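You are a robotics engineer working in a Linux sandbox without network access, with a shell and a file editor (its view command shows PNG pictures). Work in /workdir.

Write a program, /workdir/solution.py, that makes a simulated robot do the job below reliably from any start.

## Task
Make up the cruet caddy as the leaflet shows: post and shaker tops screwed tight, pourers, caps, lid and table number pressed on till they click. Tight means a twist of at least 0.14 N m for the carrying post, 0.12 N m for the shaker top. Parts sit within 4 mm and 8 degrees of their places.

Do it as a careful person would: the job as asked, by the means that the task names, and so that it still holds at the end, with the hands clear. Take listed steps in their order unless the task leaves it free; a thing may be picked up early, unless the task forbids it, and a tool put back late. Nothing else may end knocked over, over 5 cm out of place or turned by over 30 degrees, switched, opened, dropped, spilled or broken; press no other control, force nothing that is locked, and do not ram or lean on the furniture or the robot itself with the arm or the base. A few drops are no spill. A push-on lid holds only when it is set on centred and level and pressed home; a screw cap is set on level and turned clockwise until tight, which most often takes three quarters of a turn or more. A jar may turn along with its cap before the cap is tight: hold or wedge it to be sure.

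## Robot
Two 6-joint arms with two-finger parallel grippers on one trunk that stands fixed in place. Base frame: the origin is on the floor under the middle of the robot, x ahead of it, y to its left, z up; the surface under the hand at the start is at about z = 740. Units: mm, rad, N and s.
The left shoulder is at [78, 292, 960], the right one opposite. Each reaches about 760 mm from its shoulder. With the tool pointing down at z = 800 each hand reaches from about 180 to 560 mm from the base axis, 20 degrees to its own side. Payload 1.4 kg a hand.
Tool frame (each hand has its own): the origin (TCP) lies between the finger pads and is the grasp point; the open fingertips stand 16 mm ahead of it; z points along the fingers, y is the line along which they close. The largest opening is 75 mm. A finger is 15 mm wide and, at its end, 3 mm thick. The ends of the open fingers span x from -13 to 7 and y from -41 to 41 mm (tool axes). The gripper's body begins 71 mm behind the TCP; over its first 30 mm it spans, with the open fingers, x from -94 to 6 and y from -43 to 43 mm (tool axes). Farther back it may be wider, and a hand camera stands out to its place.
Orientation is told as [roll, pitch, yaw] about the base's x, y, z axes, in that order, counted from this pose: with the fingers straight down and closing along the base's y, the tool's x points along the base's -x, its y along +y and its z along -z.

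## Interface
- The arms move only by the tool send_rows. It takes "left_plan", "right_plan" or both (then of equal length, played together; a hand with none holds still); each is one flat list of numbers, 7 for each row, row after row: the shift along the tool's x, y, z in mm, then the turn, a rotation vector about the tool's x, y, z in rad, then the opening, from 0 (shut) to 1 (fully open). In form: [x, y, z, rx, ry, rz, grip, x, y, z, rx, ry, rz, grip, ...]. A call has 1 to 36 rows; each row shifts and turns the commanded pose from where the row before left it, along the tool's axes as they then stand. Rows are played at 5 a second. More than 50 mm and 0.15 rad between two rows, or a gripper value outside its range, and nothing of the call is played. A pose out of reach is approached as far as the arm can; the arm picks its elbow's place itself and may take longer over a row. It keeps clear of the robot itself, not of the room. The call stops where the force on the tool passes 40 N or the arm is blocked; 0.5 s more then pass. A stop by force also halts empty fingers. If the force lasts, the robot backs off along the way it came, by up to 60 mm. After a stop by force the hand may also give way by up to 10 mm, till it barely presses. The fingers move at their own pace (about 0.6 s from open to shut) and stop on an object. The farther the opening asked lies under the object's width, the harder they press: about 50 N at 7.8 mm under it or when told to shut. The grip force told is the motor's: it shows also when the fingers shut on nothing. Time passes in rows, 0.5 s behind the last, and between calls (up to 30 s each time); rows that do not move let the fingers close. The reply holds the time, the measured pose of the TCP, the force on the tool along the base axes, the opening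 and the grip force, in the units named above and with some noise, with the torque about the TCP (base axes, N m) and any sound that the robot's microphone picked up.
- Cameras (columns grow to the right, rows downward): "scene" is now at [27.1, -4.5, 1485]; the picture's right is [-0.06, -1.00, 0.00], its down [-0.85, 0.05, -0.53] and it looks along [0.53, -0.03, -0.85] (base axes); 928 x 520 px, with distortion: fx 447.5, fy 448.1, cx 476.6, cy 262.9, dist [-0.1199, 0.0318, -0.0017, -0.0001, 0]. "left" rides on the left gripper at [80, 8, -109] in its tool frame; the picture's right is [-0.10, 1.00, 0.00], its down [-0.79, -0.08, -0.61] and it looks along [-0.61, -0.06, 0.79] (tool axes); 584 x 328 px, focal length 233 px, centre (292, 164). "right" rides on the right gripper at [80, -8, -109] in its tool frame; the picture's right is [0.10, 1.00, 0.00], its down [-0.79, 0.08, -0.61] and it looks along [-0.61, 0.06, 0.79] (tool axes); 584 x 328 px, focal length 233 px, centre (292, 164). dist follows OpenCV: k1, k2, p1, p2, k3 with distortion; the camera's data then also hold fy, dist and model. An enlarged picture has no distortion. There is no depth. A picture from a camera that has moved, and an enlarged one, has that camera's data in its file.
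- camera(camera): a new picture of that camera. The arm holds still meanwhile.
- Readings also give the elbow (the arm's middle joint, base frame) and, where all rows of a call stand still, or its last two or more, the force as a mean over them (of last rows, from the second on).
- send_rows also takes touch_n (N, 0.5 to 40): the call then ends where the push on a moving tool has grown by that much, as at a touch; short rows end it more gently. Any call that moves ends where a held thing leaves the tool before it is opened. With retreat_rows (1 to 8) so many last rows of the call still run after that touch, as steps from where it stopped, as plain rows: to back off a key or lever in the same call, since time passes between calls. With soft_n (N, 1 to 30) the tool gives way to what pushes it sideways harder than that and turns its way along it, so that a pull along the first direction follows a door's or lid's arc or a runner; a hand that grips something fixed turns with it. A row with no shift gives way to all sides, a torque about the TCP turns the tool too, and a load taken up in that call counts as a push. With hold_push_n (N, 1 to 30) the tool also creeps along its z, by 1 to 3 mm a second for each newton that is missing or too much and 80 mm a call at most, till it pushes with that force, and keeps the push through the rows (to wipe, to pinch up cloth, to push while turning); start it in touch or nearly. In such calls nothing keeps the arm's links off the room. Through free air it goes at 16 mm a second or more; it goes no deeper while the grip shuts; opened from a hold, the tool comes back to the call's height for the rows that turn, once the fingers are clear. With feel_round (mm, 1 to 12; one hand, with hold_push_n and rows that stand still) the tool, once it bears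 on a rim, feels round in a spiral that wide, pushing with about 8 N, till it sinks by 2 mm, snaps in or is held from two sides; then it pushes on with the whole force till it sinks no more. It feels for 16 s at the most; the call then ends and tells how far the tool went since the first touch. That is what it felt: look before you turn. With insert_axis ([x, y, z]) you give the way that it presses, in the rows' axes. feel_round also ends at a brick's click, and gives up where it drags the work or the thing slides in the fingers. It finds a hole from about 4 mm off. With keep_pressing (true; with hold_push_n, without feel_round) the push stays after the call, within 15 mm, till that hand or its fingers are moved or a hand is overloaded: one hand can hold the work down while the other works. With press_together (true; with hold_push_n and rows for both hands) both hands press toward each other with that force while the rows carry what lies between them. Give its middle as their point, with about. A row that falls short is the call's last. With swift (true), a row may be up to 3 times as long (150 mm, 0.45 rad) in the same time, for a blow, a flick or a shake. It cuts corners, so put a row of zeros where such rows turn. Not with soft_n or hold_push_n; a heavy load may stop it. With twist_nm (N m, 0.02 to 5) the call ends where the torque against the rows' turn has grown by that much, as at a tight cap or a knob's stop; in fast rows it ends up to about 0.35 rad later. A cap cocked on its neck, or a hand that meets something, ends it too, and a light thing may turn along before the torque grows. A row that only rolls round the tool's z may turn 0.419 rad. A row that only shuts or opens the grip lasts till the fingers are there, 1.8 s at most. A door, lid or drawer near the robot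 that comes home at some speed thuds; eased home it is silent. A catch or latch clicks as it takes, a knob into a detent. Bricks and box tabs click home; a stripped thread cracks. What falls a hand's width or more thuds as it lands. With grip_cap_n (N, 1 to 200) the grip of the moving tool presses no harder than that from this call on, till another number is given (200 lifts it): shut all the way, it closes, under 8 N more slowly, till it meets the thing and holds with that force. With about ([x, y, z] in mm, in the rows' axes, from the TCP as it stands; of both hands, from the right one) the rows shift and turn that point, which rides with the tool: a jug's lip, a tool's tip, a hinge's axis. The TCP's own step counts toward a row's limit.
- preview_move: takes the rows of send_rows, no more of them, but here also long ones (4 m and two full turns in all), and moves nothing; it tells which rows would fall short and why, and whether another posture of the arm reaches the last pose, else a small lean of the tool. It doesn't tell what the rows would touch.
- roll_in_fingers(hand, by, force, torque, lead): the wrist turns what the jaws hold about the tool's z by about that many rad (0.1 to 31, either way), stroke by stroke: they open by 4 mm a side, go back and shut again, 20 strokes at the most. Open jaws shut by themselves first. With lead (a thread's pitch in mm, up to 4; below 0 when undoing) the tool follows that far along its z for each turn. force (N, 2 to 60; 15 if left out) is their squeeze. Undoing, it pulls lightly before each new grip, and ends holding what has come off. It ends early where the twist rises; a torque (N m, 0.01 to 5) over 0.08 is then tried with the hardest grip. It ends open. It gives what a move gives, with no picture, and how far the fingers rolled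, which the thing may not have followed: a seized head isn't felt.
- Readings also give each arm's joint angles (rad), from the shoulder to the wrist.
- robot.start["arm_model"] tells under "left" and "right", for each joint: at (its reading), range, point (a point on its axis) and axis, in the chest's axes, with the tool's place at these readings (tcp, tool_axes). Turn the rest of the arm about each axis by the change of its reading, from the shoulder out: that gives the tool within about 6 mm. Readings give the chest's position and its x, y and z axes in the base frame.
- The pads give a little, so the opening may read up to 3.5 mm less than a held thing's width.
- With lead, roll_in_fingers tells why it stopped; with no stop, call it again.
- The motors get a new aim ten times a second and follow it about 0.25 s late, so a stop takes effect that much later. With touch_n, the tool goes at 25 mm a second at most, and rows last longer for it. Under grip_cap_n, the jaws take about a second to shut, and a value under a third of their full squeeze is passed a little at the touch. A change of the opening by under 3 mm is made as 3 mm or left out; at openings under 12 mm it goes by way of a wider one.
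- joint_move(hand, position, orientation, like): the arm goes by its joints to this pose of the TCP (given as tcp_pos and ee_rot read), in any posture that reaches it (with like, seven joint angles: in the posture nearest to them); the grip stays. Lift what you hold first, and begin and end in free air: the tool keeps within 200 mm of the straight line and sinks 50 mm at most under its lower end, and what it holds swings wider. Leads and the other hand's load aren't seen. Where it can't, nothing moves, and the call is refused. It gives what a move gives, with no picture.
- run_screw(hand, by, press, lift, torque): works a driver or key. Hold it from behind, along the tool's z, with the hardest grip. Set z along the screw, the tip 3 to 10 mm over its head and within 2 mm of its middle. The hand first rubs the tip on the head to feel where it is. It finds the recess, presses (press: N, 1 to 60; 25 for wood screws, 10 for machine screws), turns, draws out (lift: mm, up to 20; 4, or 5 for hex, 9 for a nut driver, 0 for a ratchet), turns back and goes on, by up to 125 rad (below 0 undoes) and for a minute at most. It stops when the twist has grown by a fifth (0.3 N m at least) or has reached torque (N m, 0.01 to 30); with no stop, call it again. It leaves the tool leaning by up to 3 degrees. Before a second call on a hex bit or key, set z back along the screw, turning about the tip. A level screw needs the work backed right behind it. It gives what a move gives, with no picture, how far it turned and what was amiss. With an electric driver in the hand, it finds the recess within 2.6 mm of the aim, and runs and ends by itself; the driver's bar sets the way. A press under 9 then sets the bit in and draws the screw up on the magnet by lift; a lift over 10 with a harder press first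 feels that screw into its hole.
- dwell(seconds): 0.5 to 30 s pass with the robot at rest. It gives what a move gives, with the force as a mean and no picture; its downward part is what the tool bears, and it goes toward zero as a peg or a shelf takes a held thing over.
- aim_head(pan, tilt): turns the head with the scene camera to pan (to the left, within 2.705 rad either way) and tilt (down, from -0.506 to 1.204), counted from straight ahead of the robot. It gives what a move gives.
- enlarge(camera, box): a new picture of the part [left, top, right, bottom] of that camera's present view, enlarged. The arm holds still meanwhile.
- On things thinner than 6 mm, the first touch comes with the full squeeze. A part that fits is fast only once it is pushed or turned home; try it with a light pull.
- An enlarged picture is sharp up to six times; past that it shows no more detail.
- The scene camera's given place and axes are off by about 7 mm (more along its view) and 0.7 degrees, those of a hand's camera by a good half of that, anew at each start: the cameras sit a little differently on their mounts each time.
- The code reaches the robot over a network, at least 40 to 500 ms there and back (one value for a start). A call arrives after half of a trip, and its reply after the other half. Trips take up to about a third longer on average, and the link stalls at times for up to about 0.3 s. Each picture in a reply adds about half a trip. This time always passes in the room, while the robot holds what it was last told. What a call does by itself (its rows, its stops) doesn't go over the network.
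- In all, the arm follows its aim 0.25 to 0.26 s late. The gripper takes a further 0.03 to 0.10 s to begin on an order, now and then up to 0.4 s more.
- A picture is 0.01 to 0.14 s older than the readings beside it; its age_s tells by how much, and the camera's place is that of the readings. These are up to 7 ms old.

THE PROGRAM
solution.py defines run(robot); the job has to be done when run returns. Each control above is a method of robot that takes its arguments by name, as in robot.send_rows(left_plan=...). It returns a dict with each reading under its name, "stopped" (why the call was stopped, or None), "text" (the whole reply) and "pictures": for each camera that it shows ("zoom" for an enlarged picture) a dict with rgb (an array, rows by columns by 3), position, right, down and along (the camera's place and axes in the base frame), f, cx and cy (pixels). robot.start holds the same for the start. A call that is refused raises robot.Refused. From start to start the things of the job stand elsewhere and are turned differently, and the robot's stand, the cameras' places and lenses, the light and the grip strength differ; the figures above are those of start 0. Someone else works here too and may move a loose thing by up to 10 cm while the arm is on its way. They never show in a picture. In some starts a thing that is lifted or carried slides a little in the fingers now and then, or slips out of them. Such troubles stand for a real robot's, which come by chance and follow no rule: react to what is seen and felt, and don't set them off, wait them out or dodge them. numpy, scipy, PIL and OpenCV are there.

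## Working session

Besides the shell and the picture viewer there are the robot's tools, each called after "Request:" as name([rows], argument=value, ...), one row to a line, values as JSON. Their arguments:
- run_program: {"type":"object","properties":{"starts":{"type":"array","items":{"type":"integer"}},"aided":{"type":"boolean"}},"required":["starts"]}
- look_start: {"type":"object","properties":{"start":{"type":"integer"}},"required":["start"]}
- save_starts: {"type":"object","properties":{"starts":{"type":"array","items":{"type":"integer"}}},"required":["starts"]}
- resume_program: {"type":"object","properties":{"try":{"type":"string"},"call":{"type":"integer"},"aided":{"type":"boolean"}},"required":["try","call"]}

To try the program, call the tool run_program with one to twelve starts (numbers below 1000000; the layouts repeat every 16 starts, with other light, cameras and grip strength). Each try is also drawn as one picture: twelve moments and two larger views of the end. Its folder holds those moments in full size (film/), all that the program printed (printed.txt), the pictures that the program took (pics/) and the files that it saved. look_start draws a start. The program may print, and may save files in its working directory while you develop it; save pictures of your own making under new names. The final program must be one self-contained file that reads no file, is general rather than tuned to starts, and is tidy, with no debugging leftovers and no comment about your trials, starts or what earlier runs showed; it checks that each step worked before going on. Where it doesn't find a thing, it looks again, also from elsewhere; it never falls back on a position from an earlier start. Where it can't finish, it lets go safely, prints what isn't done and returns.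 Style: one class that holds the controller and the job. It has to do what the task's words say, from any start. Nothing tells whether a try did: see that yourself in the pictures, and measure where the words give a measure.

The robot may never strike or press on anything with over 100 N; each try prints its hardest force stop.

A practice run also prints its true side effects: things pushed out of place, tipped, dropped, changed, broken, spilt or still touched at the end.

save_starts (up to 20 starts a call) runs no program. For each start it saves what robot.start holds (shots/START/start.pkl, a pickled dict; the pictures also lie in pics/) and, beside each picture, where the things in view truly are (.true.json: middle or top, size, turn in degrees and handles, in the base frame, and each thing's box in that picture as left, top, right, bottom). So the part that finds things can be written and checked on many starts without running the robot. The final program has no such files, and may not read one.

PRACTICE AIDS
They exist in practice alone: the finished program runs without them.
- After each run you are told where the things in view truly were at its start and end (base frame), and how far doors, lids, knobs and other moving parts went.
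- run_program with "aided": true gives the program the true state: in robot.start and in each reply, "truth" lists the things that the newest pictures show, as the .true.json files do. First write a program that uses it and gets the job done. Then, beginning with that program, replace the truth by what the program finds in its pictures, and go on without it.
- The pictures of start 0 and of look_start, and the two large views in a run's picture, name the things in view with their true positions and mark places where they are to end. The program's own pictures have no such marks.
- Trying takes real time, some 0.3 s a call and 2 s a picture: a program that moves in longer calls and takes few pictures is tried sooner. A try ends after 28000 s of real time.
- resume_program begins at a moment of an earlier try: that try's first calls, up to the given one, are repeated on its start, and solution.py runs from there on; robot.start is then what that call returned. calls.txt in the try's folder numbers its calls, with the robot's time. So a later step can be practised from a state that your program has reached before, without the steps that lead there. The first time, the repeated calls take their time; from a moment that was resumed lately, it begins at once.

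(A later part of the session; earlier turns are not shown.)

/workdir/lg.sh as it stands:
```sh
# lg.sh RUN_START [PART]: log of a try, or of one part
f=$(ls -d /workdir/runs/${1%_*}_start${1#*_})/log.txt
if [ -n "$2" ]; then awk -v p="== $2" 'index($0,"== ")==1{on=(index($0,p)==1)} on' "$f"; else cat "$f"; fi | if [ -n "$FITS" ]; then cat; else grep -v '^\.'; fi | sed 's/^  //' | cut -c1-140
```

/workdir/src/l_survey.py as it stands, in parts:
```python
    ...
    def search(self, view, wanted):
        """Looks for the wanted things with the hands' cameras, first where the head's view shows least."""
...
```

```bash
cd /workdir && ./lg.sh 064_110 'top 2' | cut -c1-120; ./lg.sh 064_110 'pot' | cut -c1-120; ./lg.sh 064_110 'top 1' | grep -v twist | cut -c1-120
```

```text
== top 2 #1368 clock 2325 real 2693
#1374 move top 2 cost 3.2 right place  from[357.3 -21.5] tilt 48 z13
#1384 grip w33.8
#1387 move top 2 cost 1.4 right place  
#1399 witness at 338 angle 83
#1418 lowered left 1.9 F[-4.1, -1.7, 6.6] off[0.2 -0.3 -0.1] 0deg tilt 49
#1425 inspected top 2 off[0.3 -0.1 0.6] 1deg true-est[3.3 -2.5 -1.3] tilt 0
#1425 arc right 55deg tilt 48
#1443 twist 0.2 f12 to 56  M0.09 F[-5.2, -3.5, 20.6]
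#1452 twist 0.2 f12 to 111  M0.04 F[-5.7, -2.8, 21.5]
#1462 twist 0.2 f12 to 167  M0.05 F[-5.9, -1.8, 19.8]
#1471 twist 0.2 f12 to 222  M0.09 F[-1.6, -0.9, 18.9]
#1481 twist 0.2 f12 to 277  M0.07 F[-6.8, -3.3, 20.9]
#1490 twist 0.2 f12 to 331  M0.1 F[-2.9, -1.5, 21.2]
#1502 twist 0.2 f12 to 387  M0.07 F[-5.6, -3.7, 20.1]
#1512 twist 0.2 f12 to 442  M0.1 F[-5.3, -4.0, 20.2]
#1521 twist 0.2 f12 to 498  M0.1 F[-5.2, -4.8, 21.8]
#1530 twist 0.2 f12 to 553  M0.07 F[-6.4, -2.3, 21.5]
#1540 twist 0.2 f12 to 609  M0.09 F[-6.1, -3.4, 19.9]
#1550 twist 0.2 f12 to 664  M0.08 F[-5.9, -2.9, 21.2]
#1560 twist 0.2 f17 to 718  M0.11 F[-1.2, -8.3, 25.3]
#1573 twist 0.2 f17 to 747 TIGHT M-0.03 F[-6.2, -5.1, 9.3]
#1585 twist 0.2 f17 to 796  M1.16 F[8.1, -10.2, 23.1]
#1596 twist 0.2 f17 to 844  M1.47 F[12.8, -10.4, 24.6]
#1606 twist 0.2 f17 to 883 TIGHT M-0.01 F[3.0, 3.0, 5.1]
#1618 twist 0.2 f17 to 935  M0.36 F[2.7, -8.8, 23.7]
#1633 twist 0.2 f17 to 971 TIGHT M-0.04 F[-3.5, -2.7, 8.4]
#1646 twist 0.2 f17 to 1023  M0.34 F[2.6, -8.4, 23.8]
#1658 twist 0.16 f17 to 1045 TIGHT M-0.06 F[-4.8, -2.9, 4.5]
#1674 twist 0.16 f17 to 1098  M0.34 F[1.8, -8.0, 23.5]
#1687 twist 0.16 f17 to 1123 TIGHT M-0.02 F[1.3, 0.4, 5.3]
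#1702 twist 0.16 f17 to 1175  M0.35 F[3.9, -5.0, 25.7]
#1710 inspected top 2 off[0.8 1.5 -6.8] 1deg true-est[1.6 -4.4 0.3] tilt 0
#1713 inspected top 2 off[0.7 1.4 -6.8] 1deg true-est[1.7 -4.3 0.3] tilt 0
#1713 arc right 55deg tilt 68
#1731 twist 0.16 f17 to 1215 TIGHT M-0.1 F[-1.2, -0.3, 2.4]
#1744 twist 0.16 f17 to 1267  M0.24 F[4.0, -6.4, 21.0]
#1757 twist 0.16 f17 to 1319 TIGHT M-0.03 F[-4.3, -3.4, 3.9]
#1768 twist 0.16 f17 to 1371  M0.25 F[2.9, -8.3, 21.8]
#1780 twist 0.16 f17 to 1381 TIGHT M0.03 F[-2.8, -2.8, 5.0]
#1794 twist 0.16 f17 to 1433  M0.3 F[3.0, -7.6, 20.1]
#1805 twist 0.16 f17 to 1479 TIGHT M-0.09 F[-3.3, -1.8, 3.3]
END #1818 clock 3192.3 real 3607
== pot #936 clock 1597 real 1936
#943 move pot cost 3.7 left place  from[437. 206.5] tilt 15 z35
#952 grip w30.6
#955 move pot cost 4.6 left place  
#968 witness at 395 angle 74
#987 lowered left 17.5 F[-7.1, 5.2, 3.9] off[-0.1 0.6 15.5] 0deg tilt 15
#991 pressed 6: peak 5.3 went[-1.6 -0.9 -1.5]
#1022 lowered left 7.9 F[-0.6, 0.8, 1.3] off[-0.6 0.4 5.9] 0deg tilt 15
#1025 pressed 6: peak 7.2 went[0. -1.3 0.8]
#1039 inspected pot off[0.5 -0.6 -0.3] 2deg true-est[3.1 -2.6 0.2] tilt 0
== top 1 #1169 clock 1978 real 2343
#1176 move top 1 cost 1.5 left place  from[298.7 103. ] tilt 15 z13
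#1186 grip w33.6
#1189 move top 1 cost 1.4 left place  
#1201 witness at 410 angle 82
#1220 lowered left 5.1 F[-1.1, -0.8, 6.5] off[-0.7 0.2 3.1] 0deg tilt 16
#1223 pressed 6: peak 6.9 went[-1.3 -0.6 -0.7]
#1237 inspected top 1 off[-0.2 -0.2 0.3] 0deg true-est[5.1 -1.8 -0.4] tilt 0
#1237 arc left 85deg tilt 10
#1367 inspected top 1 off[-0.5 -0.2 -5.5] 1deg true-est[3.6 -1.9 -0.6] tilt 0
```

```bash
cd /workdir && cat > tmp/tw.py <<'EOF'
import glob,re
for f in sorted(glob.glob('/workdir/runs/0[456]*/log.txt'))[-42:]:
    part=None; o={}
    for l in open(f):
        if l.startswith('== '): part=l[3:].split(' #')[0]
        if ' arc ' in l: o.setdefault(part,[]).append('['+l.split('arc ')[1].strip().replace('deg tilt ','/')[0]+l.split()[3][:-3]+'/'+l.split()[-1]+']')
        m=re.search(r'twist ([\d.]+) f(\d+) to (-?\d+) (TIGHT)? ?M(\S+)',l)
        if m:
            whole=1440 if part=='post' else 720
            if int(m[3])>whole-60 or m[4]: o.setdefault(part,[]).append(f"{m[3]}{'T' if m[4] else ':'+m[5]}")
        if 'heard' in l and 'snap' not in l and part in('post','top 1','top 2'): o.setdefault(part,[]).append(l.split('heard')[1].strip())
    print(f.split('/')[-2].replace('start',''),' | '.join(' '.join(v) for k,v in o.items())[:230])
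EOF
python3 tmp/tw.py
```

```text
043_39 
044_39 
045_39 
046_39 
047_24 [l150/30] 1437T 1444T | [r155/48] 766T 781T | [l155/40] 761T 763T
047_38 [l200/20] 727T 745T | [l165/30] [l165/30] [l165/30] [l165/30] [l165/30] [l165/30] [l165/30] [l165/30] [l165/30]
047_49 [r200/10] 1400:0.07 1442T 1449T | [r150/40] 724T 738T | [r175/40] 700:0.05 749T 764T
047_58 [l140/30] 1394:0.07 1437T 1440T | [l150/48] 736T 748T | [l175/40] 701:0.04 728T 737T
048_35 [l200/10] 1401:0.05 1443T 1458T | [l155/48] 733T 740T | [l155/40] 737T 744T
048_38 [l170/20] 1439T 1440T | [l150/40] 728T 738T | [l180/30] 720:0.17 737T 741T
048_52 [l165/20] 1453T 1456T | [l160/48] 726T 743T | [l145/48] 718T 740T
048_61 [r180/20] 1435T 1449T | [l160/40] 734T 740T | [r155/40] 739T 744T
049_38 
050_38 
051_64 [l200/10] 1399:0.04 1435T 1445T | [l155/15] 719T 729T
051_66 [l200/10] 1400:0.03 1438T 1449T | [l170/40] 680:0.06 737T 742T | [l170/40] 681:0.04 734T 743T
051_69 [l170/20] 1434T 1438T | [r155/40] 742T 748T | [l160/40] 740T 757T
051_71 [r200/10] 1400:0.1 1440T 1441T
051_73 [l200/10] 1401:0.05 1438T 1446T | [l85/40] 678:0.07 745T 780T | [l110/15] 742T 750T
051_75 [l200/10] 1401:0.09 1439T 1454T | [r175/48] 702:0.05 722T 740T | [r135/40] 674:0.12 736T 740T
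051_76 [r200/0] 1399:0.13 1438T 1441T | [r165/0] 748T 753T | [r165/0] 687T 716T
052_54 
052_62 [l130/30] 1427:0.19 1446T 1447T | [r125/40] 747:0.13 754T 762T | [r60/68] 719:0.09 776T 835:0.36 893:0.21 952:0.25 1000T 1045T
052_63 [l200/10] 1400:0.05 1439T 1440T | [l170/40] 680:0.02 733T 750T | [r155/40] 735T 746T
052_80 [l200/10] 1399:0.07 1437T 1444T | [r95/40] [r100/48] 653T 722T [r100/48] 5T 17T 26T 32T 38T 41T 46T [r80/76] 20T 91T 96T 156T 177T 179T 196T 207T 216T 279T | [l155/15] 734T 742T
052_81 
052_82 [l200/10] 1401:-0.01 1430T 1439T | [l165/48] 16T [l175/48] [l175/48] [l170/48] [l115/40] [l40/15] [l40/30]
052_87 [r200/10] 1401:0.03 1437T 1441T | [r165/48] 755T 757T | [r150/48] 748:0.06
052_88 [l120/20] 1435:0.15 1448T 1449T | [l150/40] 741T 755T | [r180/40] 719:0.18 741T 753T
057_80 
058_80 
059_80 [l65/10] [r100/48] [r85/68] 295T 358T 498T 560T 709T 793:0.26 828T 839T
060_80 [r90/40] 723:0.16 724T [r95/48] 734T 828:0.31 831T 924:0.31 932T 948T
061_80 
062_80 
064_103 [r200/10] 1400:0.01 1435T 1440T | [r175/40] 698:-0.05 739T 747T | [r160/40] 752T 754T
064_106 [l140/30] 1397:0.09 1429T 1433T | [l150/48] 737T 750T | [l165/40] 732T 742T
064_107 [l200/10] 1399:0.07 1439T 1452T | [l140/15] 698:0.06 738T 739T | [r135/40] 674:0.05 738T 748T
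064_108 [r200/0] 1399:0.05 1435T 1445T | [r175/0] 700:0.07 733T 756T | [r170/0] 469T 597T 722T
064_109 [r175/20] 1398:0.06 1430T 1440T | [r160/48] 740T 745T | [l155/40] 743T 750T
064_110 [l130/30] 1426:0.07 1435T 1440T | [l85/10] 679:0.07 730T 738T | [r55/48] 664:0.08 718:0.11 747T 796:1.16 844:1.47 883T 935:0.36 971T 1023:0.34 1045T 1098:0.34 1123T 1175:0.35 [r55/68] 1215T 1267:0.24 1319T 1371:0.25 1381T 1433:0.3
064_111 [l200/10] 1401:0.07 1453T 1461T | [l170/40] 680:0.05 728T 735T | [l150/40] 740T 755T
```

```bash
cd /workdir && cat src/k_screw.py && cat mode.sh
```

```text
    # ---- Screwing -----------------------------------------------------------------------------

    def circle(self, thing, arc, start, end):
        return levelled(thing.pose) @ turn(Z, np.linspace(start, end, int(abs(end - start) / 0.06) + 2)) @ arc.grasp

    def arc_angle(self, thing, arc):
        """Where on its arc the hand is."""
        spin = inverse(levelled(thing.pose)) @ self.tool(arc.hand) @ inverse(arc.grasp)
        middle = (arc.start + arc.end) / 2
        return middle + wrapped(heading(spin[:3, 0]) - middle)

    def twist(self, thing, arc, force, torque, pace):
        """Turns the gripped part clockwise to the end of the arc; tells whether the torque stopped it first."""
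        hand, seat, (pitch, length) = arc.hand, self.seats[thing.name], THREADS[thing.kind]
        start = self.arc_angle(thing, arc)
        self.bear(hand, self.arms[hand].reading, PINCH, force)
        way = self.circle(thing, arc, start, arc.end)
        way = shift((self.tool(hand)[2, 3] - way[0, 2, 3]) * Z) @ way
        stopped = self.follow(hand, way, pace, force, twist_nm=torque)["stopped"]
        before, seat.turned = seat.turned, seat.turned + start - self.arc_angle(thing, arc)
        sunk = np.minimum(np.array([before, seat.turned]) * pitch / (2 * np.pi), length)
        thing.pose = shift((sunk[0] - sunk[1]) * Z) @ thing.pose
        return "torque" in str(stopped)

    def stroke(self, thing, arc, late, again):
        """One stroke, so many rad after the thread should have ended; tells whether the torque stopped it.

        Near the end a shaker is wedged in its hole, so that it does not turn along.
        """
        hand, force, torque = arc.hand, -12.0 * Z, 0.3 if again else 0.2
        if thing.kind == "top":
            torque = 0.2 if late < 5 else 0.16
            if late + arc.start - arc.end > -0.6:
                force = -16 * Z + 5 * unit((self.things["block"].pose[:3, 3] - thing.pose[:3, 3]) * [1, 1, 0])
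        self.follow(hand, self.circle(thing, arc, self.arc_angle(thing, arc), arc.start), 24.0)
        self.settle(hand, self.circle(thing, arc, arc.start, arc.end)[0], PINCH, 4.0, 4 * DEG)
        self.see_landmarks(self.picture(hand))
        self.locate(self.close_up(hand, [thing], 15), thing, (0, 3))
        self.settle(hand, self.circle(thing, arc, arc.start, arc.end)[0], PINCH, 0.9)
        self.grip(hand, thing)
        stopped = self.twist(thing, arc, force, torque, 8.0 if again else 14.0)
        self.ease(hand)
        self.set_opening(hand, arc.opening)
        self.jostle(self.things["block"], BLOCK_SLIDE)
        self.jostle(thing, spread(0.4, 0.3))
        return stopped

    def screw(self, thing):
        """Turns a part that sits on its thread clockwise till the torque has stopped two strokes running."""
        seat, (pitch, length), arc = self.seats[thing.name], THREADS[thing.kind], self.best_arc(thing)
        whole, stops = 2 * np.pi * length / pitch, 0
        if not self.reach(arc.hand, thing, turn(Z, arc.way_in) @ arc.grasp, arc.opening):
            raise Setback(f"the {thing.name} has moved")
        for _ in range(int((max(whole - seat.turned, 0) + 7) / (arc.start - arc.end)) + 4):
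            stops = stops + 1 if self.stroke(thing, arc, seat.turned - whole, stops > 0) else 0
            seat.fast = stops >= 2 and seat.turned > whole - 0.35
            if seat.fast:
                break
        self.follow(arc.hand, self.circle(thing, arc, self.arc_angle(thing, arc), arc.way_in), 24.0)
        self.withdraw(arc.hand)
        self.jostle(thing, spread([0, 0, 1.5], 0))
        if not seat.fast:
            self.inspect(thing)
            if self.offset(thing)[2, 3] > -0.4 * length:
                thing.base = None
                raise Setback(f"the {thing.name} has not taken the thread")
            seat.fast = stops >= 2 and self.offset(thing)[2, 3] < 1.2 - length

# mode.sh dev|final : what solution.py is
cd /workdir
if [ "$1" = dev ]; then cp dev_solution.py solution.py; else cat src/[a-z]_*.py > solution.py; python3 -m py_compile solution.py; wc -l solution.py; fi
```

```bash
cd /workdir && python3 tmp/tw.py | tail -60; wc -l src/*.py; ls runs | tail -20; df -h . | tail -1
```

```text
043_39 
044_39 
045_39 
046_39 
047_24 [l150/30] 1437T 1444T | [r155/48] 766T 781T | [l155/40] 761T 763T
047_38 [l200/20] 727T 745T | [l165/30] [l165/30] [l165/30] [l165/30] [l165/30] [l165/30] [l165/30] [l165/30] [l165/30]
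047_49 [r200/10] 1400:0.07 1442T 1449T | [r150/40] 724T 738T | [r175/40] 700:0.05 749T 764T
047_58 [l140/30] 1394:0.07 1437T 1440T | [l150/48] 736T 748T | [l175/40] 701:0.04 728T 737T
048_35 [l200/10] 1401:0.05 1443T 1458T | [l155/48] 733T 740T | [l155/40] 737T 744T
048_38 [l170/20] 1439T 1440T | [l150/40] 728T 738T | [l180/30] 720:0.17 737T 741T
048_52 [l165/20] 1453T 1456T | [l160/48] 726T 743T | [l145/48] 718T 740T
048_61 [r180/20] 1435T 1449T | [l160/40] 734T 740T | [r155/40] 739T 744T
049_38 
050_38 
051_64 [l200/10] 1399:0.04 1435T 1445T | [l155/15] 719T 729T
051_66 [l200/10] 1400:0.03 1438T 1449T | [l170/40] 680:0.06 737T 742T | [l170/40] 681:0.04 734T 743T
051_69 [l170/20] 1434T 1438T | [r155/40] 742T 748T | [l160/40] 740T 757T
051_71 [r200/10] 1400:0.1 1440T 1441T
051_73 [l200/10] 1401:0.05 1438T 1446T | [l85/40] 678:0.07 745T 780T | [l110/15] 742T 750T
051_75 [l200/10] 1401:0.09 1439T 1454T | [r175/48] 702:0.05 722T 740T | [r135/40] 674:0.12 736T 740T
051_76 [r200/0] 1399:0.13 1438T 1441T | [r165/0] 748T 753T | [r165/0] 687T 716T
052_54 
052_62 [l130/30] 1427:0.19 1446T 1447T | [r125/40] 747:0.13 754T 762T | [r60/68] 719:0.09 776T 835:0.36 893:0.21 952:0.25 1000T 1045T
052_63 [l200/10] 1400:0.05 1439T 1440T | [l170/40] 680:0.02 733T 750T | [r155/40] 735T 746T
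052_80 [l200/10] 1399:0.07 1437T 1444T | [r95/40] [r100/48] 653T 722T [r100/48] 5T 17T 26T 32T 38T 41T 46T [r80/76] 20T 91T 96T 156T 177T 179T 196T 207T 216T 279T | [l155/15] 734T 742T
052_81 
052_82 [l200/10] 1401:-0.01 1430T 1439T | [l165/48] 16T [l175/48] [l175/48] [l170/48] [l115/40] [l40/15] [l40/30]
052_87 [r200/10] 1401:0.03 1437T 1441T | [r165/48] 755T 757T | [r150/48] 748:0.06
052_88 [l120/20] 1435:0.15 1448T 1449T | [l150/40] 741T 755T | [r180/40] 719:0.18 741T 753T
057_80 
058_80 
059_80 [l65/10] [r100/48] [r85/68] 295T 358T 498T 560T 709T 793:0.26 828T 839T
060_80 [r90/40] 723:0.16 724T [r95/48] 734T 828:0.31 831T 924:0.31 932T 948T
061_80 
062_80 
064_103 [r200/10] 1400:0.01 1435T 1440T | [r175/40] 698:-0.05 739T 747T | [r160/40] 752T 754T
064_106 [l140/30] 1397:0.09 1429T 1433T | [l150/48] 737T 750T | [l165/40] 732T 742T
064_107 [l200/10] 1399:0.07 1439T 1452T | [l140/15] 698:0.06 738T 739T | [r135/40] 674:0.05 738T 748T
064_108 [r200/0] 1399:0.05 1435T 1445T | [r175/0] 700:0.07 733T 756T | [r170/0] 469T 597T 722T
064_109 [r175/20] 1398:0.06 1430T 1440T | [r160/48] 740T 745T | [l155/40] 743T 750T
064_110 [l130/30] 1426:0.07 1435T 1440T | [l85/10] 679:0.07 730T 738T | [r55/48] 664:0.08 718:0.11 747T 796:1.16 844:1.47 883T 935:0.36 971T 1023:0.34 1045T 1098:0.34 1123T 1175:0.35 [r55/68] 1215T 1267:0.24 1319T 1371:0.25 1381T 1433:0.3
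064_111 [l200/10] 1401:0.07 1453T 1461T | [l170/40] 680:0.05 728T 735T | [l150/40] 740T 755T
   101 src/a_head.py
    68 src/b_shapes.py
    86 src/b_table.py
   431 src/c_vision.py
   277 src/d_arm.py
   138 src/e_grasp.py
   238 src/f_belief.py
   224 src/g_motion.py
   314 src/h_plan.py
   138 src/i_look.py
   343 src/j_skills.py
    68 src/k_screw.py
   148 src/l_survey.py
   153 src/m_job.py
     2 src/z_run.py
  2729 total
057_start80
058_start80
059_start80
060_start80
061_start80
062_start80
063_start100
063_start101
063_start102
063_start103
063_start104
063_start105
063_start106
064_start103
064_start106
064_start107
064_start108
064_start109
064_start110
064_start111
/dev/vda        252G   17G   65G  21% /
```

```bash
cd /workdir && cat tmp/tw.py; cat lg.sh; ./lg.sh 064_108 'top 2' | tail -90 | cut -c1-220
```

```text
import glob,re
for f in sorted(glob.glob('/workdir/runs/0[456]*/log.txt'))[-42:]:
    part=None; o={}
    for l in open(f):
        if l.startswith('== '): part=l[3:].split(' #')[0]
        if ' arc ' in l: o.setdefault(part,[]).append('['+l.split('arc ')[1].strip().replace('deg tilt ','/')[0]+l.split()[3][:-3]+'/'+l.split()[-1]+']')
        m=re.search(r'twist ([\d.]+) f(\d+) to (-?\d+) (TIGHT)? ?M(\S+)',l)
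        if m:
            whole=1440 if part=='post' else 720
            if int(m[3])>whole-60 or m[4]: o.setdefault(part,[]).append(f"{m[3]}{'T' if m[4] else ':'+m[5]}")
        if 'heard' in l and 'snap' not in l and part in('post','top 1','top 2'): o.setdefault(part,[]).append(l.split('heard')[1].strip())
    print(f.split('/')[-2].replace('start',''),' | '.join(' '.join(v) for k,v in o.items())[:230])
# lg.sh RUN_START [PART]: log of a try, or of one part
f=$(ls -d /workdir/runs/${1%_*}_start${1#*_})/log.txt
if [ -n "$2" ]; then awk -v p="== $2" 'index($0,"== ")==1{on=(index($0,p)==1)} on' "$f"; else cat "$f"; fi | if [ -n "$FITS" ]; then cat; else grep -v '^\.'; fi | sed 's/^  //' | cut -c1-140
== top 2 #1276 clock 1849 real 2193
#1282 move top 2 cost 3.2 right place  from[478.9 110.9] tilt 30 z13
#1293 grip w34.0
#1296 move top 2 cost 2.1 right place  
#1308 witness at 319 angle 94
#1325 lowered left 3.1 F[-4.1, -2.1, 10.6] off[0.4 -0.2 -0.2] 0deg tilt 29
#1332 inspected top 2 off[-0. -0.1 -0.1] 0deg true-est[-10.8  5.3 -0.1] tilt 0
#1332 arc right 170deg tilt 0
#1351 twist 0.2 f12 to 170  M0.09 F[-1.6, 0.3, 13.1]
#1363 twist 0.2 f12 to 341  M0.09 F[2.8, -0.3, 14.7]
#1373 twist 0.2 f12 to 469 TIGHT M0.04 F[-4.2, -1.5, 1.3]
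#1386 twist 0.2 f12 to 597 TIGHT M0.04 F[-5.5, -2.1, 1.1]
#1399 twist 0.2 f17 to 722 TIGHT M0.05 F[-4.5, -3.5, 2.9]
#1407 inspected top 2 off[-0.5 -1.3 -5.1] 0deg true-est[-9.8 5.8 -1.1] tilt 0
```

```bash
cd /workdir && cat > tmp/tw2.py <<'E'
import glob,re
for f in sorted(glob.glob('/workdir/runs/0[456]*/log.txt'))[-42:]:
    part=None; o={}
    for l in open(f):
        if l.startswith('== '): part=l[3:].split(' #')[0]
        m=re.search(r'twist ([\d.]+) f(\d+) to (-?\d+) (TIGHT)? ?M(\S+) F\[(.*)\]',l)
        if m:
            whole=1440 if part=='post' else 720
            fz=m[6].split(',')[-1].strip()
            if int(m[3])>whole-60 or m[4]: o.setdefault(part,[]).append(f"{m[3]}{'T' if m[4] else ''}:{m[5]}/{float(fz):.0f}")
    if o: print(f.split('/')[-2].replace('start',''),' | '.join(' '.join(v) for k,v in o.items())[:260])
E
python3 tmp/tw2.py; grep -n "def follow" -A48 src/d_arm.py; grep -n "def bear" -A22 src/*.py | cut -d- -f3-
```

```text
047_24 1437T:-0.12/5 1444T:0.07/1 | 766T:0.03/4 781T:0.01/3 | 761T:-0.08/3 763T:-0.04/2
047_38 727T:0.03/8 745T:0.06/6
047_49 1400:0.07/14 1442T:-0.05/5 1449T:-0.07/7 | 724T:-0.07/9 738T:0.0/2 | 700:0.05/20 749T:0.0/2 764T:0.03/5
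047_58 1394:0.07/17 1437T:-0.13/1 1440T:-0.11/1 | 736T:-0.04/1 748T:-0.03/2 | 701:0.04/19 728T:-0.02/3 737T:0.0/2
048_35 1401:0.05/15 1443T:-0.1/5 1458T:-0.1/2 | 733T:0.0/3 740T:0.01/2 | 737T:-0.03/1 744T:0.06/5
048_38 1439T:0.09/3 1440T:-0.07/-0 | 728T:0.01/6 738T:0.0/5 | 720:0.17/19 737T:0.0/2 741T:-0.02/2
048_52 1453T:-0.05/5 1456T:-0.09/1 | 726T:-0.05/4 743T:0.01/2 | 718T:0.12/6 740T:-0.04/4
048_61 1435T:-0.11/6 1449T:-0.03/0 | 734T:0.0/11 740T:-0.06/3 | 739T:-0.01/2 744T:0.08/5
051_64 1399:0.04/16 1435T:-0.14/4 1445T:-0.05/2 | 719T:0.01/3 729T:0.0/2
051_66 1400:0.03/14 1438T:-0.05/-0 1449T:0.0/3 | 680:0.06/15 737T:-0.01/3 742T:0.04/3 | 681:0.04/13 734T:-0.03/5 743T:-0.04/4
051_69 1434T:-0.1/1 1438T:0.09/2 | 742T:0.01/3 748T:0.03/3 | 740T:-0.04/5 757T:0.0/1
051_71 1400:0.1/15 1440T:-0.03/2 1441T:-0.05/1
051_73 1401:0.05/16 1438T:-0.15/6 1446T:-0.11/-0 | 678:0.07/17 745T:0.01/10 780T:0.04/11 | 742T:0.04/5 750T:-0.03/5
051_75 1401:0.09/17 1439T:-0.13/2 1454T:-0.07/3 | 702:0.05/20 722T:0.01/1 740T:0.03/2 | 674:0.12/18 736T:-0.07/8 740T:-0.02/6
051_76 1399:0.13/15 1438T:-0.13/6 1441T:-0.05/4 | 748T:0.03/3 753T:0.01/6 | 687T:-0.01/8 716T:0.02/9
052_62 1427:0.19/19 1446T:-0.11/-1 1447T:-0.01/0 | 747:0.13/20 754T:0.0/3 762T:0.04/4 | 719:0.09/24 776T:-0.04/2 835:0.36/17 893:0.21/22 952:0.25/21 1000T:-0.06/1 1045T:-0.12/1
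052_63 1400:0.05/13 1439T:-0.08/6 1440T:-0.01/2 | 680:0.02/16 733T:0.03/2 750T:-0.02/3 | 735T:0.01/3 746T:0.02/3
052_80 1399:0.07/14 1437T:-0.1/2 1444T:-0.09/6 | 653T:-0.01/6 722T:-0.03/0 5T:0.03/-0 17T:0.05/3 26T:0.1/1 32T:0.02/1 38T:0.06/5 41T:0.0/3 46T:0.06/0 20T:0.03/2 91T:-0.03/2 96T:0.08/3 156T:-0.05/2 177T:0.03/3 179T:0.06/1 196T:0.07/2 207T:0.0/2 216T:0.03/2 279T:0.01/2
052_82 1401:-0.01/13 1430T:-0.1/2 1439T:-0.06/3 | 16T:0.06/8
052_87 1401:0.03/15 1437T:-0.13/5 1441T:0.05/2 | 755T:-0.01/2 757T:0.0/3 | 748:0.06/16
052_88 1435:0.15/18 1448T:0.05/3 1449T:-0.11/0 | 741T:-0.03/4 755T:-0.03/3 | 719:0.18/23 741T:0.03/4 753T:0.02/3
059_80 295T:-0.04/2 358T:-0.03/2 498T:-0.02/3 560T:-0.03/1 709T:-0.04/2 793:0.26/21 828T:-0.03/4 839T:-0.06/7
060_80 723:0.16/24 724T:-0.03/6 734T:-0.08/4 828:0.31/19 831T:-0.05/5 924:0.31/23 932T:-0.03/4 948T:0.0/3
064_103 1400:0.01/16 1435T:-0.07/2 1440T:0.03/4 | 698:-0.05/22 739T:-0.02/5 747T:0.0/3 | 752T:0.02/6 754T:-0.01/1
064_106 1397:0.09/17 1429T:-0.12/1 1433T:0.03/0 | 737T:-0.06/1 750T:-0.01/5 | 732T:-0.01/4 742T:0.01/3
064_107 1399:0.07/14 1439T:-0.1/0 1452T:-0.09/3 | 698:0.06/23 738T:0.05/2 739T:-0.01/4 | 674:0.05/16 738T:-0.07/3 748T:-0.01/6
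064_108 1399:0.05/16 1435T:-0.13/5 1445T:-0.09/6 | 700:0.07/19 733T:0.05/8 756T:-0.02/9 | 469T:0.04/1 597T:0.04/1 722T:0.05/3
064_109 1398:0.06/14 1430T:-0.21/-0 1440T:-0.08/3 | 740T:-0.07/4 745T:0.04/4 | 743T:-0.01/3 750T:0.01/1
064_110 1426:0.07/17 1435T:-0.11/1 1440T:0.16/1 | 679:0.07/18 730T:0.02/3 738T:0.05/4 | 664:0.08/21 718:0.11/25 747T:-0.03/9 796:1.16/23 844:1.47/25 883T:-0.01/5 935:0.36/24 971T:-0.04/8 1023:0.34/24 1045T:-0.06/4 1098:0.34/24 1123T:-0.02/5 1175:0.35/26 1215T:-0.1/2 1
064_111 1401:0.07/15 1453T:-0.1/4 1461T:-0.09/3 | 680:0.05/16 728T:-0.03/3 735T:0.01/2 | 740T:0.01/4 755T:-0.03/6
src/g_motion.py:95:    def bear(self, hand, rest, point, force):
        """Eases the aim to where a point of the tool, held at a reading, pushes with a force."""
        arm = self.arms[hand]
        aim = bent(arm.side, rest, leads_for_push(arm.side, rest, point, force))
        return self.play(hand, straight(arm.aim, aim)[1:])

    def ease(self, hand):
        """Takes the push off."""
        self.bear(hand, self.arms[hand].reading, PINCH, np.zeros(3))

    def press(self, hand, point, most):
        """Pushes straight down, ever harder till it clicks, and eases off."""
        arm = self.arms[hand]
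        rest = arm.reading
        for force in np.arange(6, most + 10, 4):
            if self.clicked:
                break
            reply = self.bear(hand, rest, point, -force * Z)
            if reply["stopped"] or reply[hand + "_force"][2] > most or way_length(rest, arm.reading) > 14 + force:
                break
        self.bear(hand, rest, point, np.zeros(3))

    def set_opening(self, hand, opening, **options):
```

```bash
cd /workdir && ./lg.sh 064_110 'top 2' | tail -40 | cut -c1-220; grep -n "twist" -B3 -A12 lab.py | sed -n 1,60p; grep -n "class Arc\|^Arc" -A10 src/*.py | head -30
```

```text
#1387 move top 2 cost 1.4 right place  
#1399 witness at 338 angle 83
#1418 lowered left 1.9 F[-4.1, -1.7, 6.6] off[0.2 -0.3 -0.1] 0deg tilt 49
#1425 inspected top 2 off[0.3 -0.1 0.6] 1deg true-est[3.3 -2.5 -1.3] tilt 0
#1425 arc right 55deg tilt 48
#1443 twist 0.2 f12 to 56  M0.09 F[-5.2, -3.5, 20.6]
#1452 twist 0.2 f12 to 111  M0.04 F[-5.7, -2.8, 21.5]
#1462 twist 0.2 f12 to 167  M0.05 F[-5.9, -1.8, 19.8]
#1471 twist 0.2 f12 to 222  M0.09 F[-1.6, -0.9, 18.9]
#1481 twist 0.2 f12 to 277  M0.07 F[-6.8, -3.3, 20.9]
#1490 twist 0.2 f12 to 331  M0.1 F[-2.9, -1.5, 21.2]
#1502 twist 0.2 f12 to 387  M0.07 F[-5.6, -3.7, 20.1]
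#1512 twist 0.2 f12 to 442  M0.1 F[-5.3, -4.0, 20.2]
#1521 twist 0.2 f12 to 498  M0.1 F[-5.2, -4.8, 21.8]
#1530 twist 0.2 f12 to 553  M0.07 F[-6.4, -2.3, 21.5]
#1540 twist 0.2 f12 to 609  M0.09 F[-6.1, -3.4, 19.9]
#1550 twist 0.2 f12 to 664  M0.08 F[-5.9, -2.9, 21.2]
#1560 twist 0.2 f17 to 718  M0.11 F[-1.2, -8.3, 25.3]
#1573 twist 0.2 f17 to 747 TIGHT M-0.03 F[-6.2, -5.1, 9.3]
#1585 twist 0.2 f17 to 796  M1.16 F[8.1, -10.2, 23.1]
#1596 twist 0.2 f17 to 844  M1.47 F[12.8, -10.4, 24.6]
#1606 twist 0.2 f17 to 883 TIGHT M-0.01 F[3.0, 3.0, 5.1]
#1618 twist 0.2 f17 to 935  M0.36 F[2.7, -8.8, 23.7]
#1633 twist 0.2 f17 to 971 TIGHT M-0.04 F[-3.5, -2.7, 8.4]
#1646 twist 0.2 f17 to 1023  M0.34 F[2.6, -8.4, 23.8]
#1658 twist 0.16 f17 to 1045 TIGHT M-0.06 F[-4.8, -2.9, 4.5]
#1674 twist 0.16 f17 to 1098  M0.34 F[1.8, -8.0, 23.5]
#1687 twist 0.16 f17 to 1123 TIGHT M-0.02 F[1.3, 0.4, 5.3]
#1702 twist 0.16 f17 to 1175  M0.35 F[3.9, -5.0, 25.7]
#1710 inspected top 2 off[0.8 1.5 -6.8] 1deg true-est[1.6 -4.4 0.3] tilt 0
#1713 inspected top 2 off[0.7 1.4 -6.8] 1deg true-est[1.7 -4.3 0.3] tilt 0
#1713 arc right 55deg tilt 68
#1731 twist 0.16 f17 to 1215 TIGHT M-0.1 F[-1.2, -0.3, 2.4]
#1744 twist 0.16 f17 to 1267  M0.24 F[4.0, -6.4, 21.0]
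#1757 twist 0.16 f17 to 1319 TIGHT M-0.03 F[-4.3, -3.4, 3.9]
#1768 twist 0.16 f17 to 1371  M0.25 F[2.9, -8.3, 21.8]
#1780 twist 0.16 f17 to 1381 TIGHT M0.03 F[-2.8, -2.8, 5.0]
#1794 twist 0.16 f17 to 1433  M0.3 F[3.0, -7.6, 20.1]
#1805 twist 0.16 f17 to 1479 TIGHT M-0.09 F[-3.3, -1.8, 3.3]
END #1818 clock 3192.3 real 3607
71-        r=super().bear(h,rest,point,force); s.peak=max(getattr(s,'peak',0),r[h+'_force'][2]); return r
72-    def press(s,h,point,most):
73-        s.peak=0; a=s.tool(h); super().press(h,point,most); s.log(f'  #{s.ncall} pressed {most}: peak {s.peak} went{quiet(carry(s.tool(h),point)-carry(a,point))}')
74:    def twist(s,t,arc,force,torque,pace):
75:        r=super().twist(t,arc,force,torque,pace); s.log(f'  #{s.ncall} twist {torque} f{np.linalg.norm(force):.0f} to {np.degrees(s.seats[t.name].turned):.0f}','TIGHT'*r,f'M{s.last[arc.hand+"_torque"][2]} F{s.last[arc.hand+"_force"]}'); return r
76-    def witness(s,t,b):
77-        super().witness(t,b); h=OTHER[t.hand]; e=s.whole_view(h).pose[:3,3]; p=t.pose[:3,3]
78-        s.log(f'  #{s.ncall} witness at {np.linalg.norm(p-e):.0f} angle {np.degrees(angle_between(p-e,p-s.whole_view(t.hand).pose[:3,3])):.0f}')
79-    def hook_in(s,t,rim): r=super().hook_in(t,rim); s.log(f'  #{s.ncall} hooked {r} F{s.last[t.hand+"_force"]}',s.rel(t)); return r
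80-    def best_arc(s,t):
81-        a=super().best_arc(t); s.log(f'  #{s.ncall} arc {a.hand} {np.degrees(a.start-a.end):.0f}deg tilt {tilt(a.grasp)}'); return a
82-    def inspect(s,t):
83-        try: super().inspect(t)
84-        finally: s.log(f'  #{s.ncall} inspected',t.name,s.seats[t.name].base in s.things and s.rel(t),s.tru(t.name))
85-    def recover(s,keep_load=False): e=sys.exc_info()[1]; e and s.log(f'  #{s.ncall} RECOVER',e); super().recover(keep_load)
86-    def review(s): s.log(f'== review #{s.ncall}'); super().review()
87-    def mount(s,name):
```

```bash
cd /workdir && cat src/g_motion.py
```

```text
    # ---- Moving -------------------------------------------------------------------------------

    def play(self, hand, aims, **options):
        """Sends the rows that take the arm's aim through these poses; a row that falls short counts as a stop."""
        arm = self.arms[hand]
        for part in np.array_split(within_reach(arm.side, np.array(aims)), (len(aims) + 35) // 36):
            steps = step_between(np.eye(4), inverse(np.array([arm.aim, *part[:-1]])) @ part)
            steps /= np.max([np.linalg.norm(steps[:, :3], axis=1) / 49.9, np.linalg.norm(steps[:, 3:], axis=1) / 0.149,
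                             np.ones(len(steps))], 0)[:, None]
            rows = np.c_[steps, np.full(len(part), arm.opening / FULLY_OPEN)]
            reply = self.call("send_rows", **{hand + "_plan": rows.ravel().tolist()}, **options)
            if reply["stopped"]:
                arm.aim = arm.reading
                self.call("dwell", seconds=0.5)
                break
            short = re.search(r"row (\d+):.*short by ([\d.]+) mm and ([\d.]+) rad", reply["text"])
            if short:
                reply["stopped"], steps = "out of reach", steps[:int(short[1])]
                missed = np.hypot(float(short[2]), 150 * float(short[3]))
                steps[-1] *= 1 - missed / max(np.linalg.norm(steps[-1] * ROW_WEIGHTS), missed, 0.1)
            for step in steps:
                arm.aim = arm.aim @ nudged(np.eye(4), step)
            if short:
                break
        if arm.held:
            self.mind_load(arm, arm.held)
        return reply

    def mind_load(self, arm, thing):
        """Tells from the opening whether the load is gone, or has slid down till the pads hold a thinner piece."""
        if arm.width < 1.3:
            arm.held = None
            self.put(thing.name, thing.rest, spread([3, 3, 0.3], [0.2, 0.2, 4])).lead = 0.0 if is_turned(thing) else np.inf
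            raise Setback(f"the {thing.name} slipped out of the fingers")
        if is_turned(thing) and arm.width < thing.gripped - 2.5:
            holds = inverse(self.tool(thing.hand)) @ shift(np.outer(np.arange(60), -Z)) @ thing.pose
            misses = np.abs(girth(thing.shape, inverse(holds)) - arm.width - 0.7)
            thing.in_hand, thing.gripped = holds[np.maximum(misses, 1.5).argmin()], arm.width
            thing.pose = self.thing_pose(thing)
            self.unsettle(thing, 4)
            raise Setback(f"the {thing.name} has slid in the fingers")

    def width_at(self, hand, thing):
        """How wide a thing is where a hand's pads are."""
        return float(girth(thing.shape, inverse(thing.pose) @ self.tool(hand)))

    def follow(self, hand, way, pace, force=np.zeros(3), **options):
        """Moves the true tool along a way, aiming ahead by the joints' friction and by a force to push with."""
        arm = self.arms[hand]
        readings = self.reading_for(hand, way)
        readings[0] = arm.reading
        readings = np.array([arm.reading, *paced(arm.side, readings, pace)])
        joints = stray_slopes(arm.side, readings)[..., :6]
        damped = np.linalg.pinv(joints * ROW_WEIGHTS[:, None], rcond=1e-3) * ROW_WEIGHTS
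        leads = [damped[0] @ step_between(arm.reading, arm.aim)]
        for slopes, step in zip(damped[1:], step_between(readings[:-1], readings[1:])):
            leads.append(np.clip(leads[-1] + 5 * slopes @ step, -FRICTION, FRICTION))
        aims = bent(arm.side, readings, leads + leads_for_push(arm.side, readings, PINCH, force))[1:]
        reply = self.play(hand, aims, **options)
        if len(aims) > 3 and not (force.any() or options or reply["stopped"]):
            miss = step_between(readings[-1], arm.reading)
            arm.aim = nudged(arm.aim, miss * np.clip(way_length(readings[-1], arm.reading) / 6, 0.3, 1))
        return reply

    def glide(self, hand, target, pace=14.0, **options):
        return self.follow(hand, straight(self.tool(hand), target), pace, **options)

    def settle(self, hand, target, point=np.zeros(3), within=0.6, askew=DEG):
        """Corrects the tool's place till a point of its frame is where the target pose wants it."""
        arm = self.arms[hand]
        for _ in range(5):
            step = step_between(self.tool(hand) @ shift(point), target @ shift(point))
            if np.linalg.norm(step[:3] * [1, 1, 0.4]) < within and np.linalg.norm(step[3:]) < askew:
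                return
            step[3:] *= np.linalg.norm(step[3:]) > 0.5 * DEG and way_length(arm.reading, arm.aim) < 12
            self.play(hand, [nudged(arm.aim @ shift(point), step) @ shift(-point)])

    def lower(self, hand, target, point, steered):
        """Steps down to the target, steering over the first mm, till it bears; tells the height that is left."""
        arm = self.arms[hand]
        gap = lambda: step_between(self.tool(hand) @ shift(point), target @ shift(point))
        height, sunk, least, push = -gap()[2], 0.0, 5.0, 0.0
        while -gap()[2] > 0.7 and sunk - (height + gap()[2]) < 6:
            step = gap() * 0.7 * (height + gap()[2] < steered)
            step[3:] = 0
            step[2] = -1.5 if height + gap()[2] < steered + 3 else -2.5
            sunk -= step[2]
            reply = self.play(hand, [nudged(arm.aim, step)])
            push = reply[hand + "_force"][2]
            least = min(least, push)
            if reply["stopped"] or push > max(least, 0) + 9:
                break
        return FLEX * max(push - 8, 0) - gap()[2]

    def bear(self, hand, rest, point, force):
        """Eases the aim to where a point of the tool, held at a reading, pushes with a force."""
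        arm = self.arms[hand]
        aim = bent(arm.side, rest, leads_for_push(arm.side, rest, point, force))
        return self.play(hand, straight(arm.aim, aim)[1:])

    def ease(self, hand):
        """Takes the push off."""
        self.bear(hand, self.arms[hand].reading, PINCH, np.zeros(3))

    def press(self, hand, point, most):
        """Pushes straight down, ever harder till it clicks, and eases off."""
        arm = self.arms[hand]
        rest = arm.reading
        for force in np.arange(6, most + 10, 4):
            if self.clicked:
                break
            reply = self.bear(hand, rest, point, -force * Z)
            if reply["stopped"] or reply[hand + "_force"][2] > most or way_length(rest, arm.reading) > 14 + force:
                break
        self.bear(hand, rest, point, np.zeros(3))

    def set_opening(self, hand, opening, **options):
        arm = self.arms[hand]
        arm.opening = float(np.clip(opening, 0, FULLY_OPEN))
        return self.play(hand, [arm.aim], **options)

    def room(self, hand, tools):
        """The gap from an arm and its load to everything else, at each pose; none beyond the arm's reach."""
        arm = self.arms[hand]
        centres, radii = arm_balls(arm.side, tools, max(arm.width, arm.opening))
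        if arm.held:
            balls = shape_balls(arm.held.shape)
            centres = np.concatenate([centres, carry(tools @ arm.held.in_hand, balls[:, :3])], 1)
            radii = np.r_[radii, balls[:, 3]]
        gaps = gap_to([thing for thing in self.things.values() if thing.hand != hand], centres, radii, 50.0)
        other = OTHER[hand]
        near, sizes = arm_balls(SIDES[other], self.tool(other)[None], self.arms[other].width)
        apart = gaps_between(centres[:, radii > 5], radii[radii > 5], near[0, sizes > 5], sizes[sizes > 5])
        gaps = np.min([gaps, (centres[..., 2] - radii).min(-1) - self.floor, apart - 12], 0)
        least = min(leeway(arm.side, arm.reading) - 0.02, 0)
        return np.where(leeway(arm.side, self.reading_for(hand, tools, 2)) > least, gaps, -np.inf)

    def unease(self, hand, tools):
        return awkwardness(SIDES[hand], self.reading_for(hand, tools, 2))

    def leg(self, hand, start, end):
        """The way between two poses; a load that is upright at both stays so."""
        arm = self.arms[hand]
        way = swing(arm.side, start, end)
        if arm.held and min((pose @ arm.held.in_hand)[2, 2] for pose in (start, end)) > 0.99:
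            way[1:-1] = levelled(way[1:-1] @ arm.held.in_hand) @ inverse(arm.held.in_hand)
        return way

    def vias(self, hand, start, goal, margin):
        """Random free poses to go by: off the direct way, then off it with any load aslant, then near its ends."""
        chosen = []
        for way, up, lean in ((self.leg(hand, start, goal), 260, 0.0), (swing(SIDES[hand], start, goal), 200, 0.3),
                              (np.array([start, goal]), 110, 0.5)):
            moves = self.random.uniform([-170, -110, 0, -lean, -lean, -0.6], [70, 110, up, lean, lean, 0.6], (150, 6))
            poses = nudged(way[self.random.integers(len(way), size=len(moves))], moves)
            chosen.append(poses[self.room(hand, poses) > margin + 4][:20])
        return np.concatenate(chosen)

    def find_way(self, hand, goal, margin):
        """The shortest way found that keeps the margin; near its ends and straight up from them it may keep less."""
        ends, load = np.array([self.tool(hand), goal]), self.arms[hand].held
        lifts, gaps = shift(np.outer([0, 30, 60, 100, 140, 190], Z)), self.room(hand, ends) - 1
        nodes = np.concatenate([lifts @ ends[0], lifts @ goal, self.vias(hand, *ends, margin)])
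        lengths = way_length(nodes[:, None], nodes[None]) + 40 + 40 * self.unease(hand, nodes)
        if load and is_upright(load):
            lengths += 1000 * angle_between((nodes @ load.in_hand)[:, :3, 2], Z)
        lengths[:, self.room(hand, nodes) < min(margin, *gaps)] = 0
        ways, last = {}, len(lifts)
        for _ in range(300):
            before = dijkstra(lengths, indices=0, return_predecessors=True)[1]
            if before[last] < 0:
                return None
            chain = [last]
            while chain[0] != 0:
                chain.insert(0, before[chain[0]])
            for i, j in zip(chain, chain[1:]):
                if (i, j) not in ways:
                    upward = i // last == j // last < 2
                    way = ways[i, j] = (straight(nodes[i], nodes[j]) if upward else self.leg(hand, nodes[i], nodes[j]))[1:]
                    needs = gaps[i // last] if upward else (gaps + 0.25 * way_length(way[:, None], ends)).min(1)
                    if not np.all(self.room(hand, way) > np.minimum(needs, margin)):
                        lengths[i, j] = lengths[j, i] = 0
                        break
            else:
                return np.concatenate([ends[:1]] + [ways[pair] for pair in zip(chain, chain[1:])])
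        return None

    def edge_away(self, hand):
        """Moves a hand that is hemmed in to the roomiest pose nearby."""
        start = self.tool(hand)
        ends = nudged(start, self.random.uniform(-1, 1, (200, 6)) * [50, 50, 35, 0.15, 0.15, 0.15] + np.r_[15 * Z, 0 * Z])
        worths = self.room(hand, ends) + 60 * np.minimum(leeway(SIDES[hand], self.reading_for(hand, ends, 2)), 0.3)
        need = min(self.room(hand, start[None])[0] - 1.5, 6)
        for end in ends[np.argsort(-worths)]:
            if self.room(hand, straight(start, end)).min() > need:
                return self.glide(hand, end, 6.0)

    def travel(self, hand, goal):
        """Goes to a pose by the roomiest way, slowly where it is narrow."""
        self.hand = hand
        for margin in (30, 20, 13, 8, 5):
            if margin < 15 and self.room(hand, self.tool(hand)[None])[0] < 15:
                self.edge_away(hand)
            way = self.find_way(hand, goal, margin)
            if way is not None:
                paces = self.room(hand, way[1:]) / (1.2 + overstretch(SIDES[hand], self.reading_for(hand, way[1:])))
                paces = np.clip(minimum_filter(paces, 5), 8, 26 if self.arms[hand].held else 40)
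                if self.follow(hand, way, paces)["stopped"] or way_length(self.tool(hand), goal) > 40:
                    self.edge_away(hand)
                    raise Setback(f"the {hand} arm did not get where it was going")
                return
        raise Setback(f"no free way for the {hand} arm")

    def is_parked(self, hand):
        return np.linalg.norm((self.arms[hand].reading - parked_tool(SIDES[hand]))[:3, 3]) < 40

    def park(self, hand):
        """Takes a hand aside, out of the head's view; a load stays upright."""
        home, load = parked_tool(SIDES[hand]), self.arms[hand].held
        if load and is_upright(load):
            homes = shift(home[:3, 3]) @ SPINS @ shift(-inverse(load.in_hand)[:3, 3]) @ inverse(load.in_hand)
            home = homes[leeway(SIDES[hand], homes).argmax()]
        if not self.is_parked(hand):
            self.travel(hand, nudged(home, self.stray(hand, home)))
```

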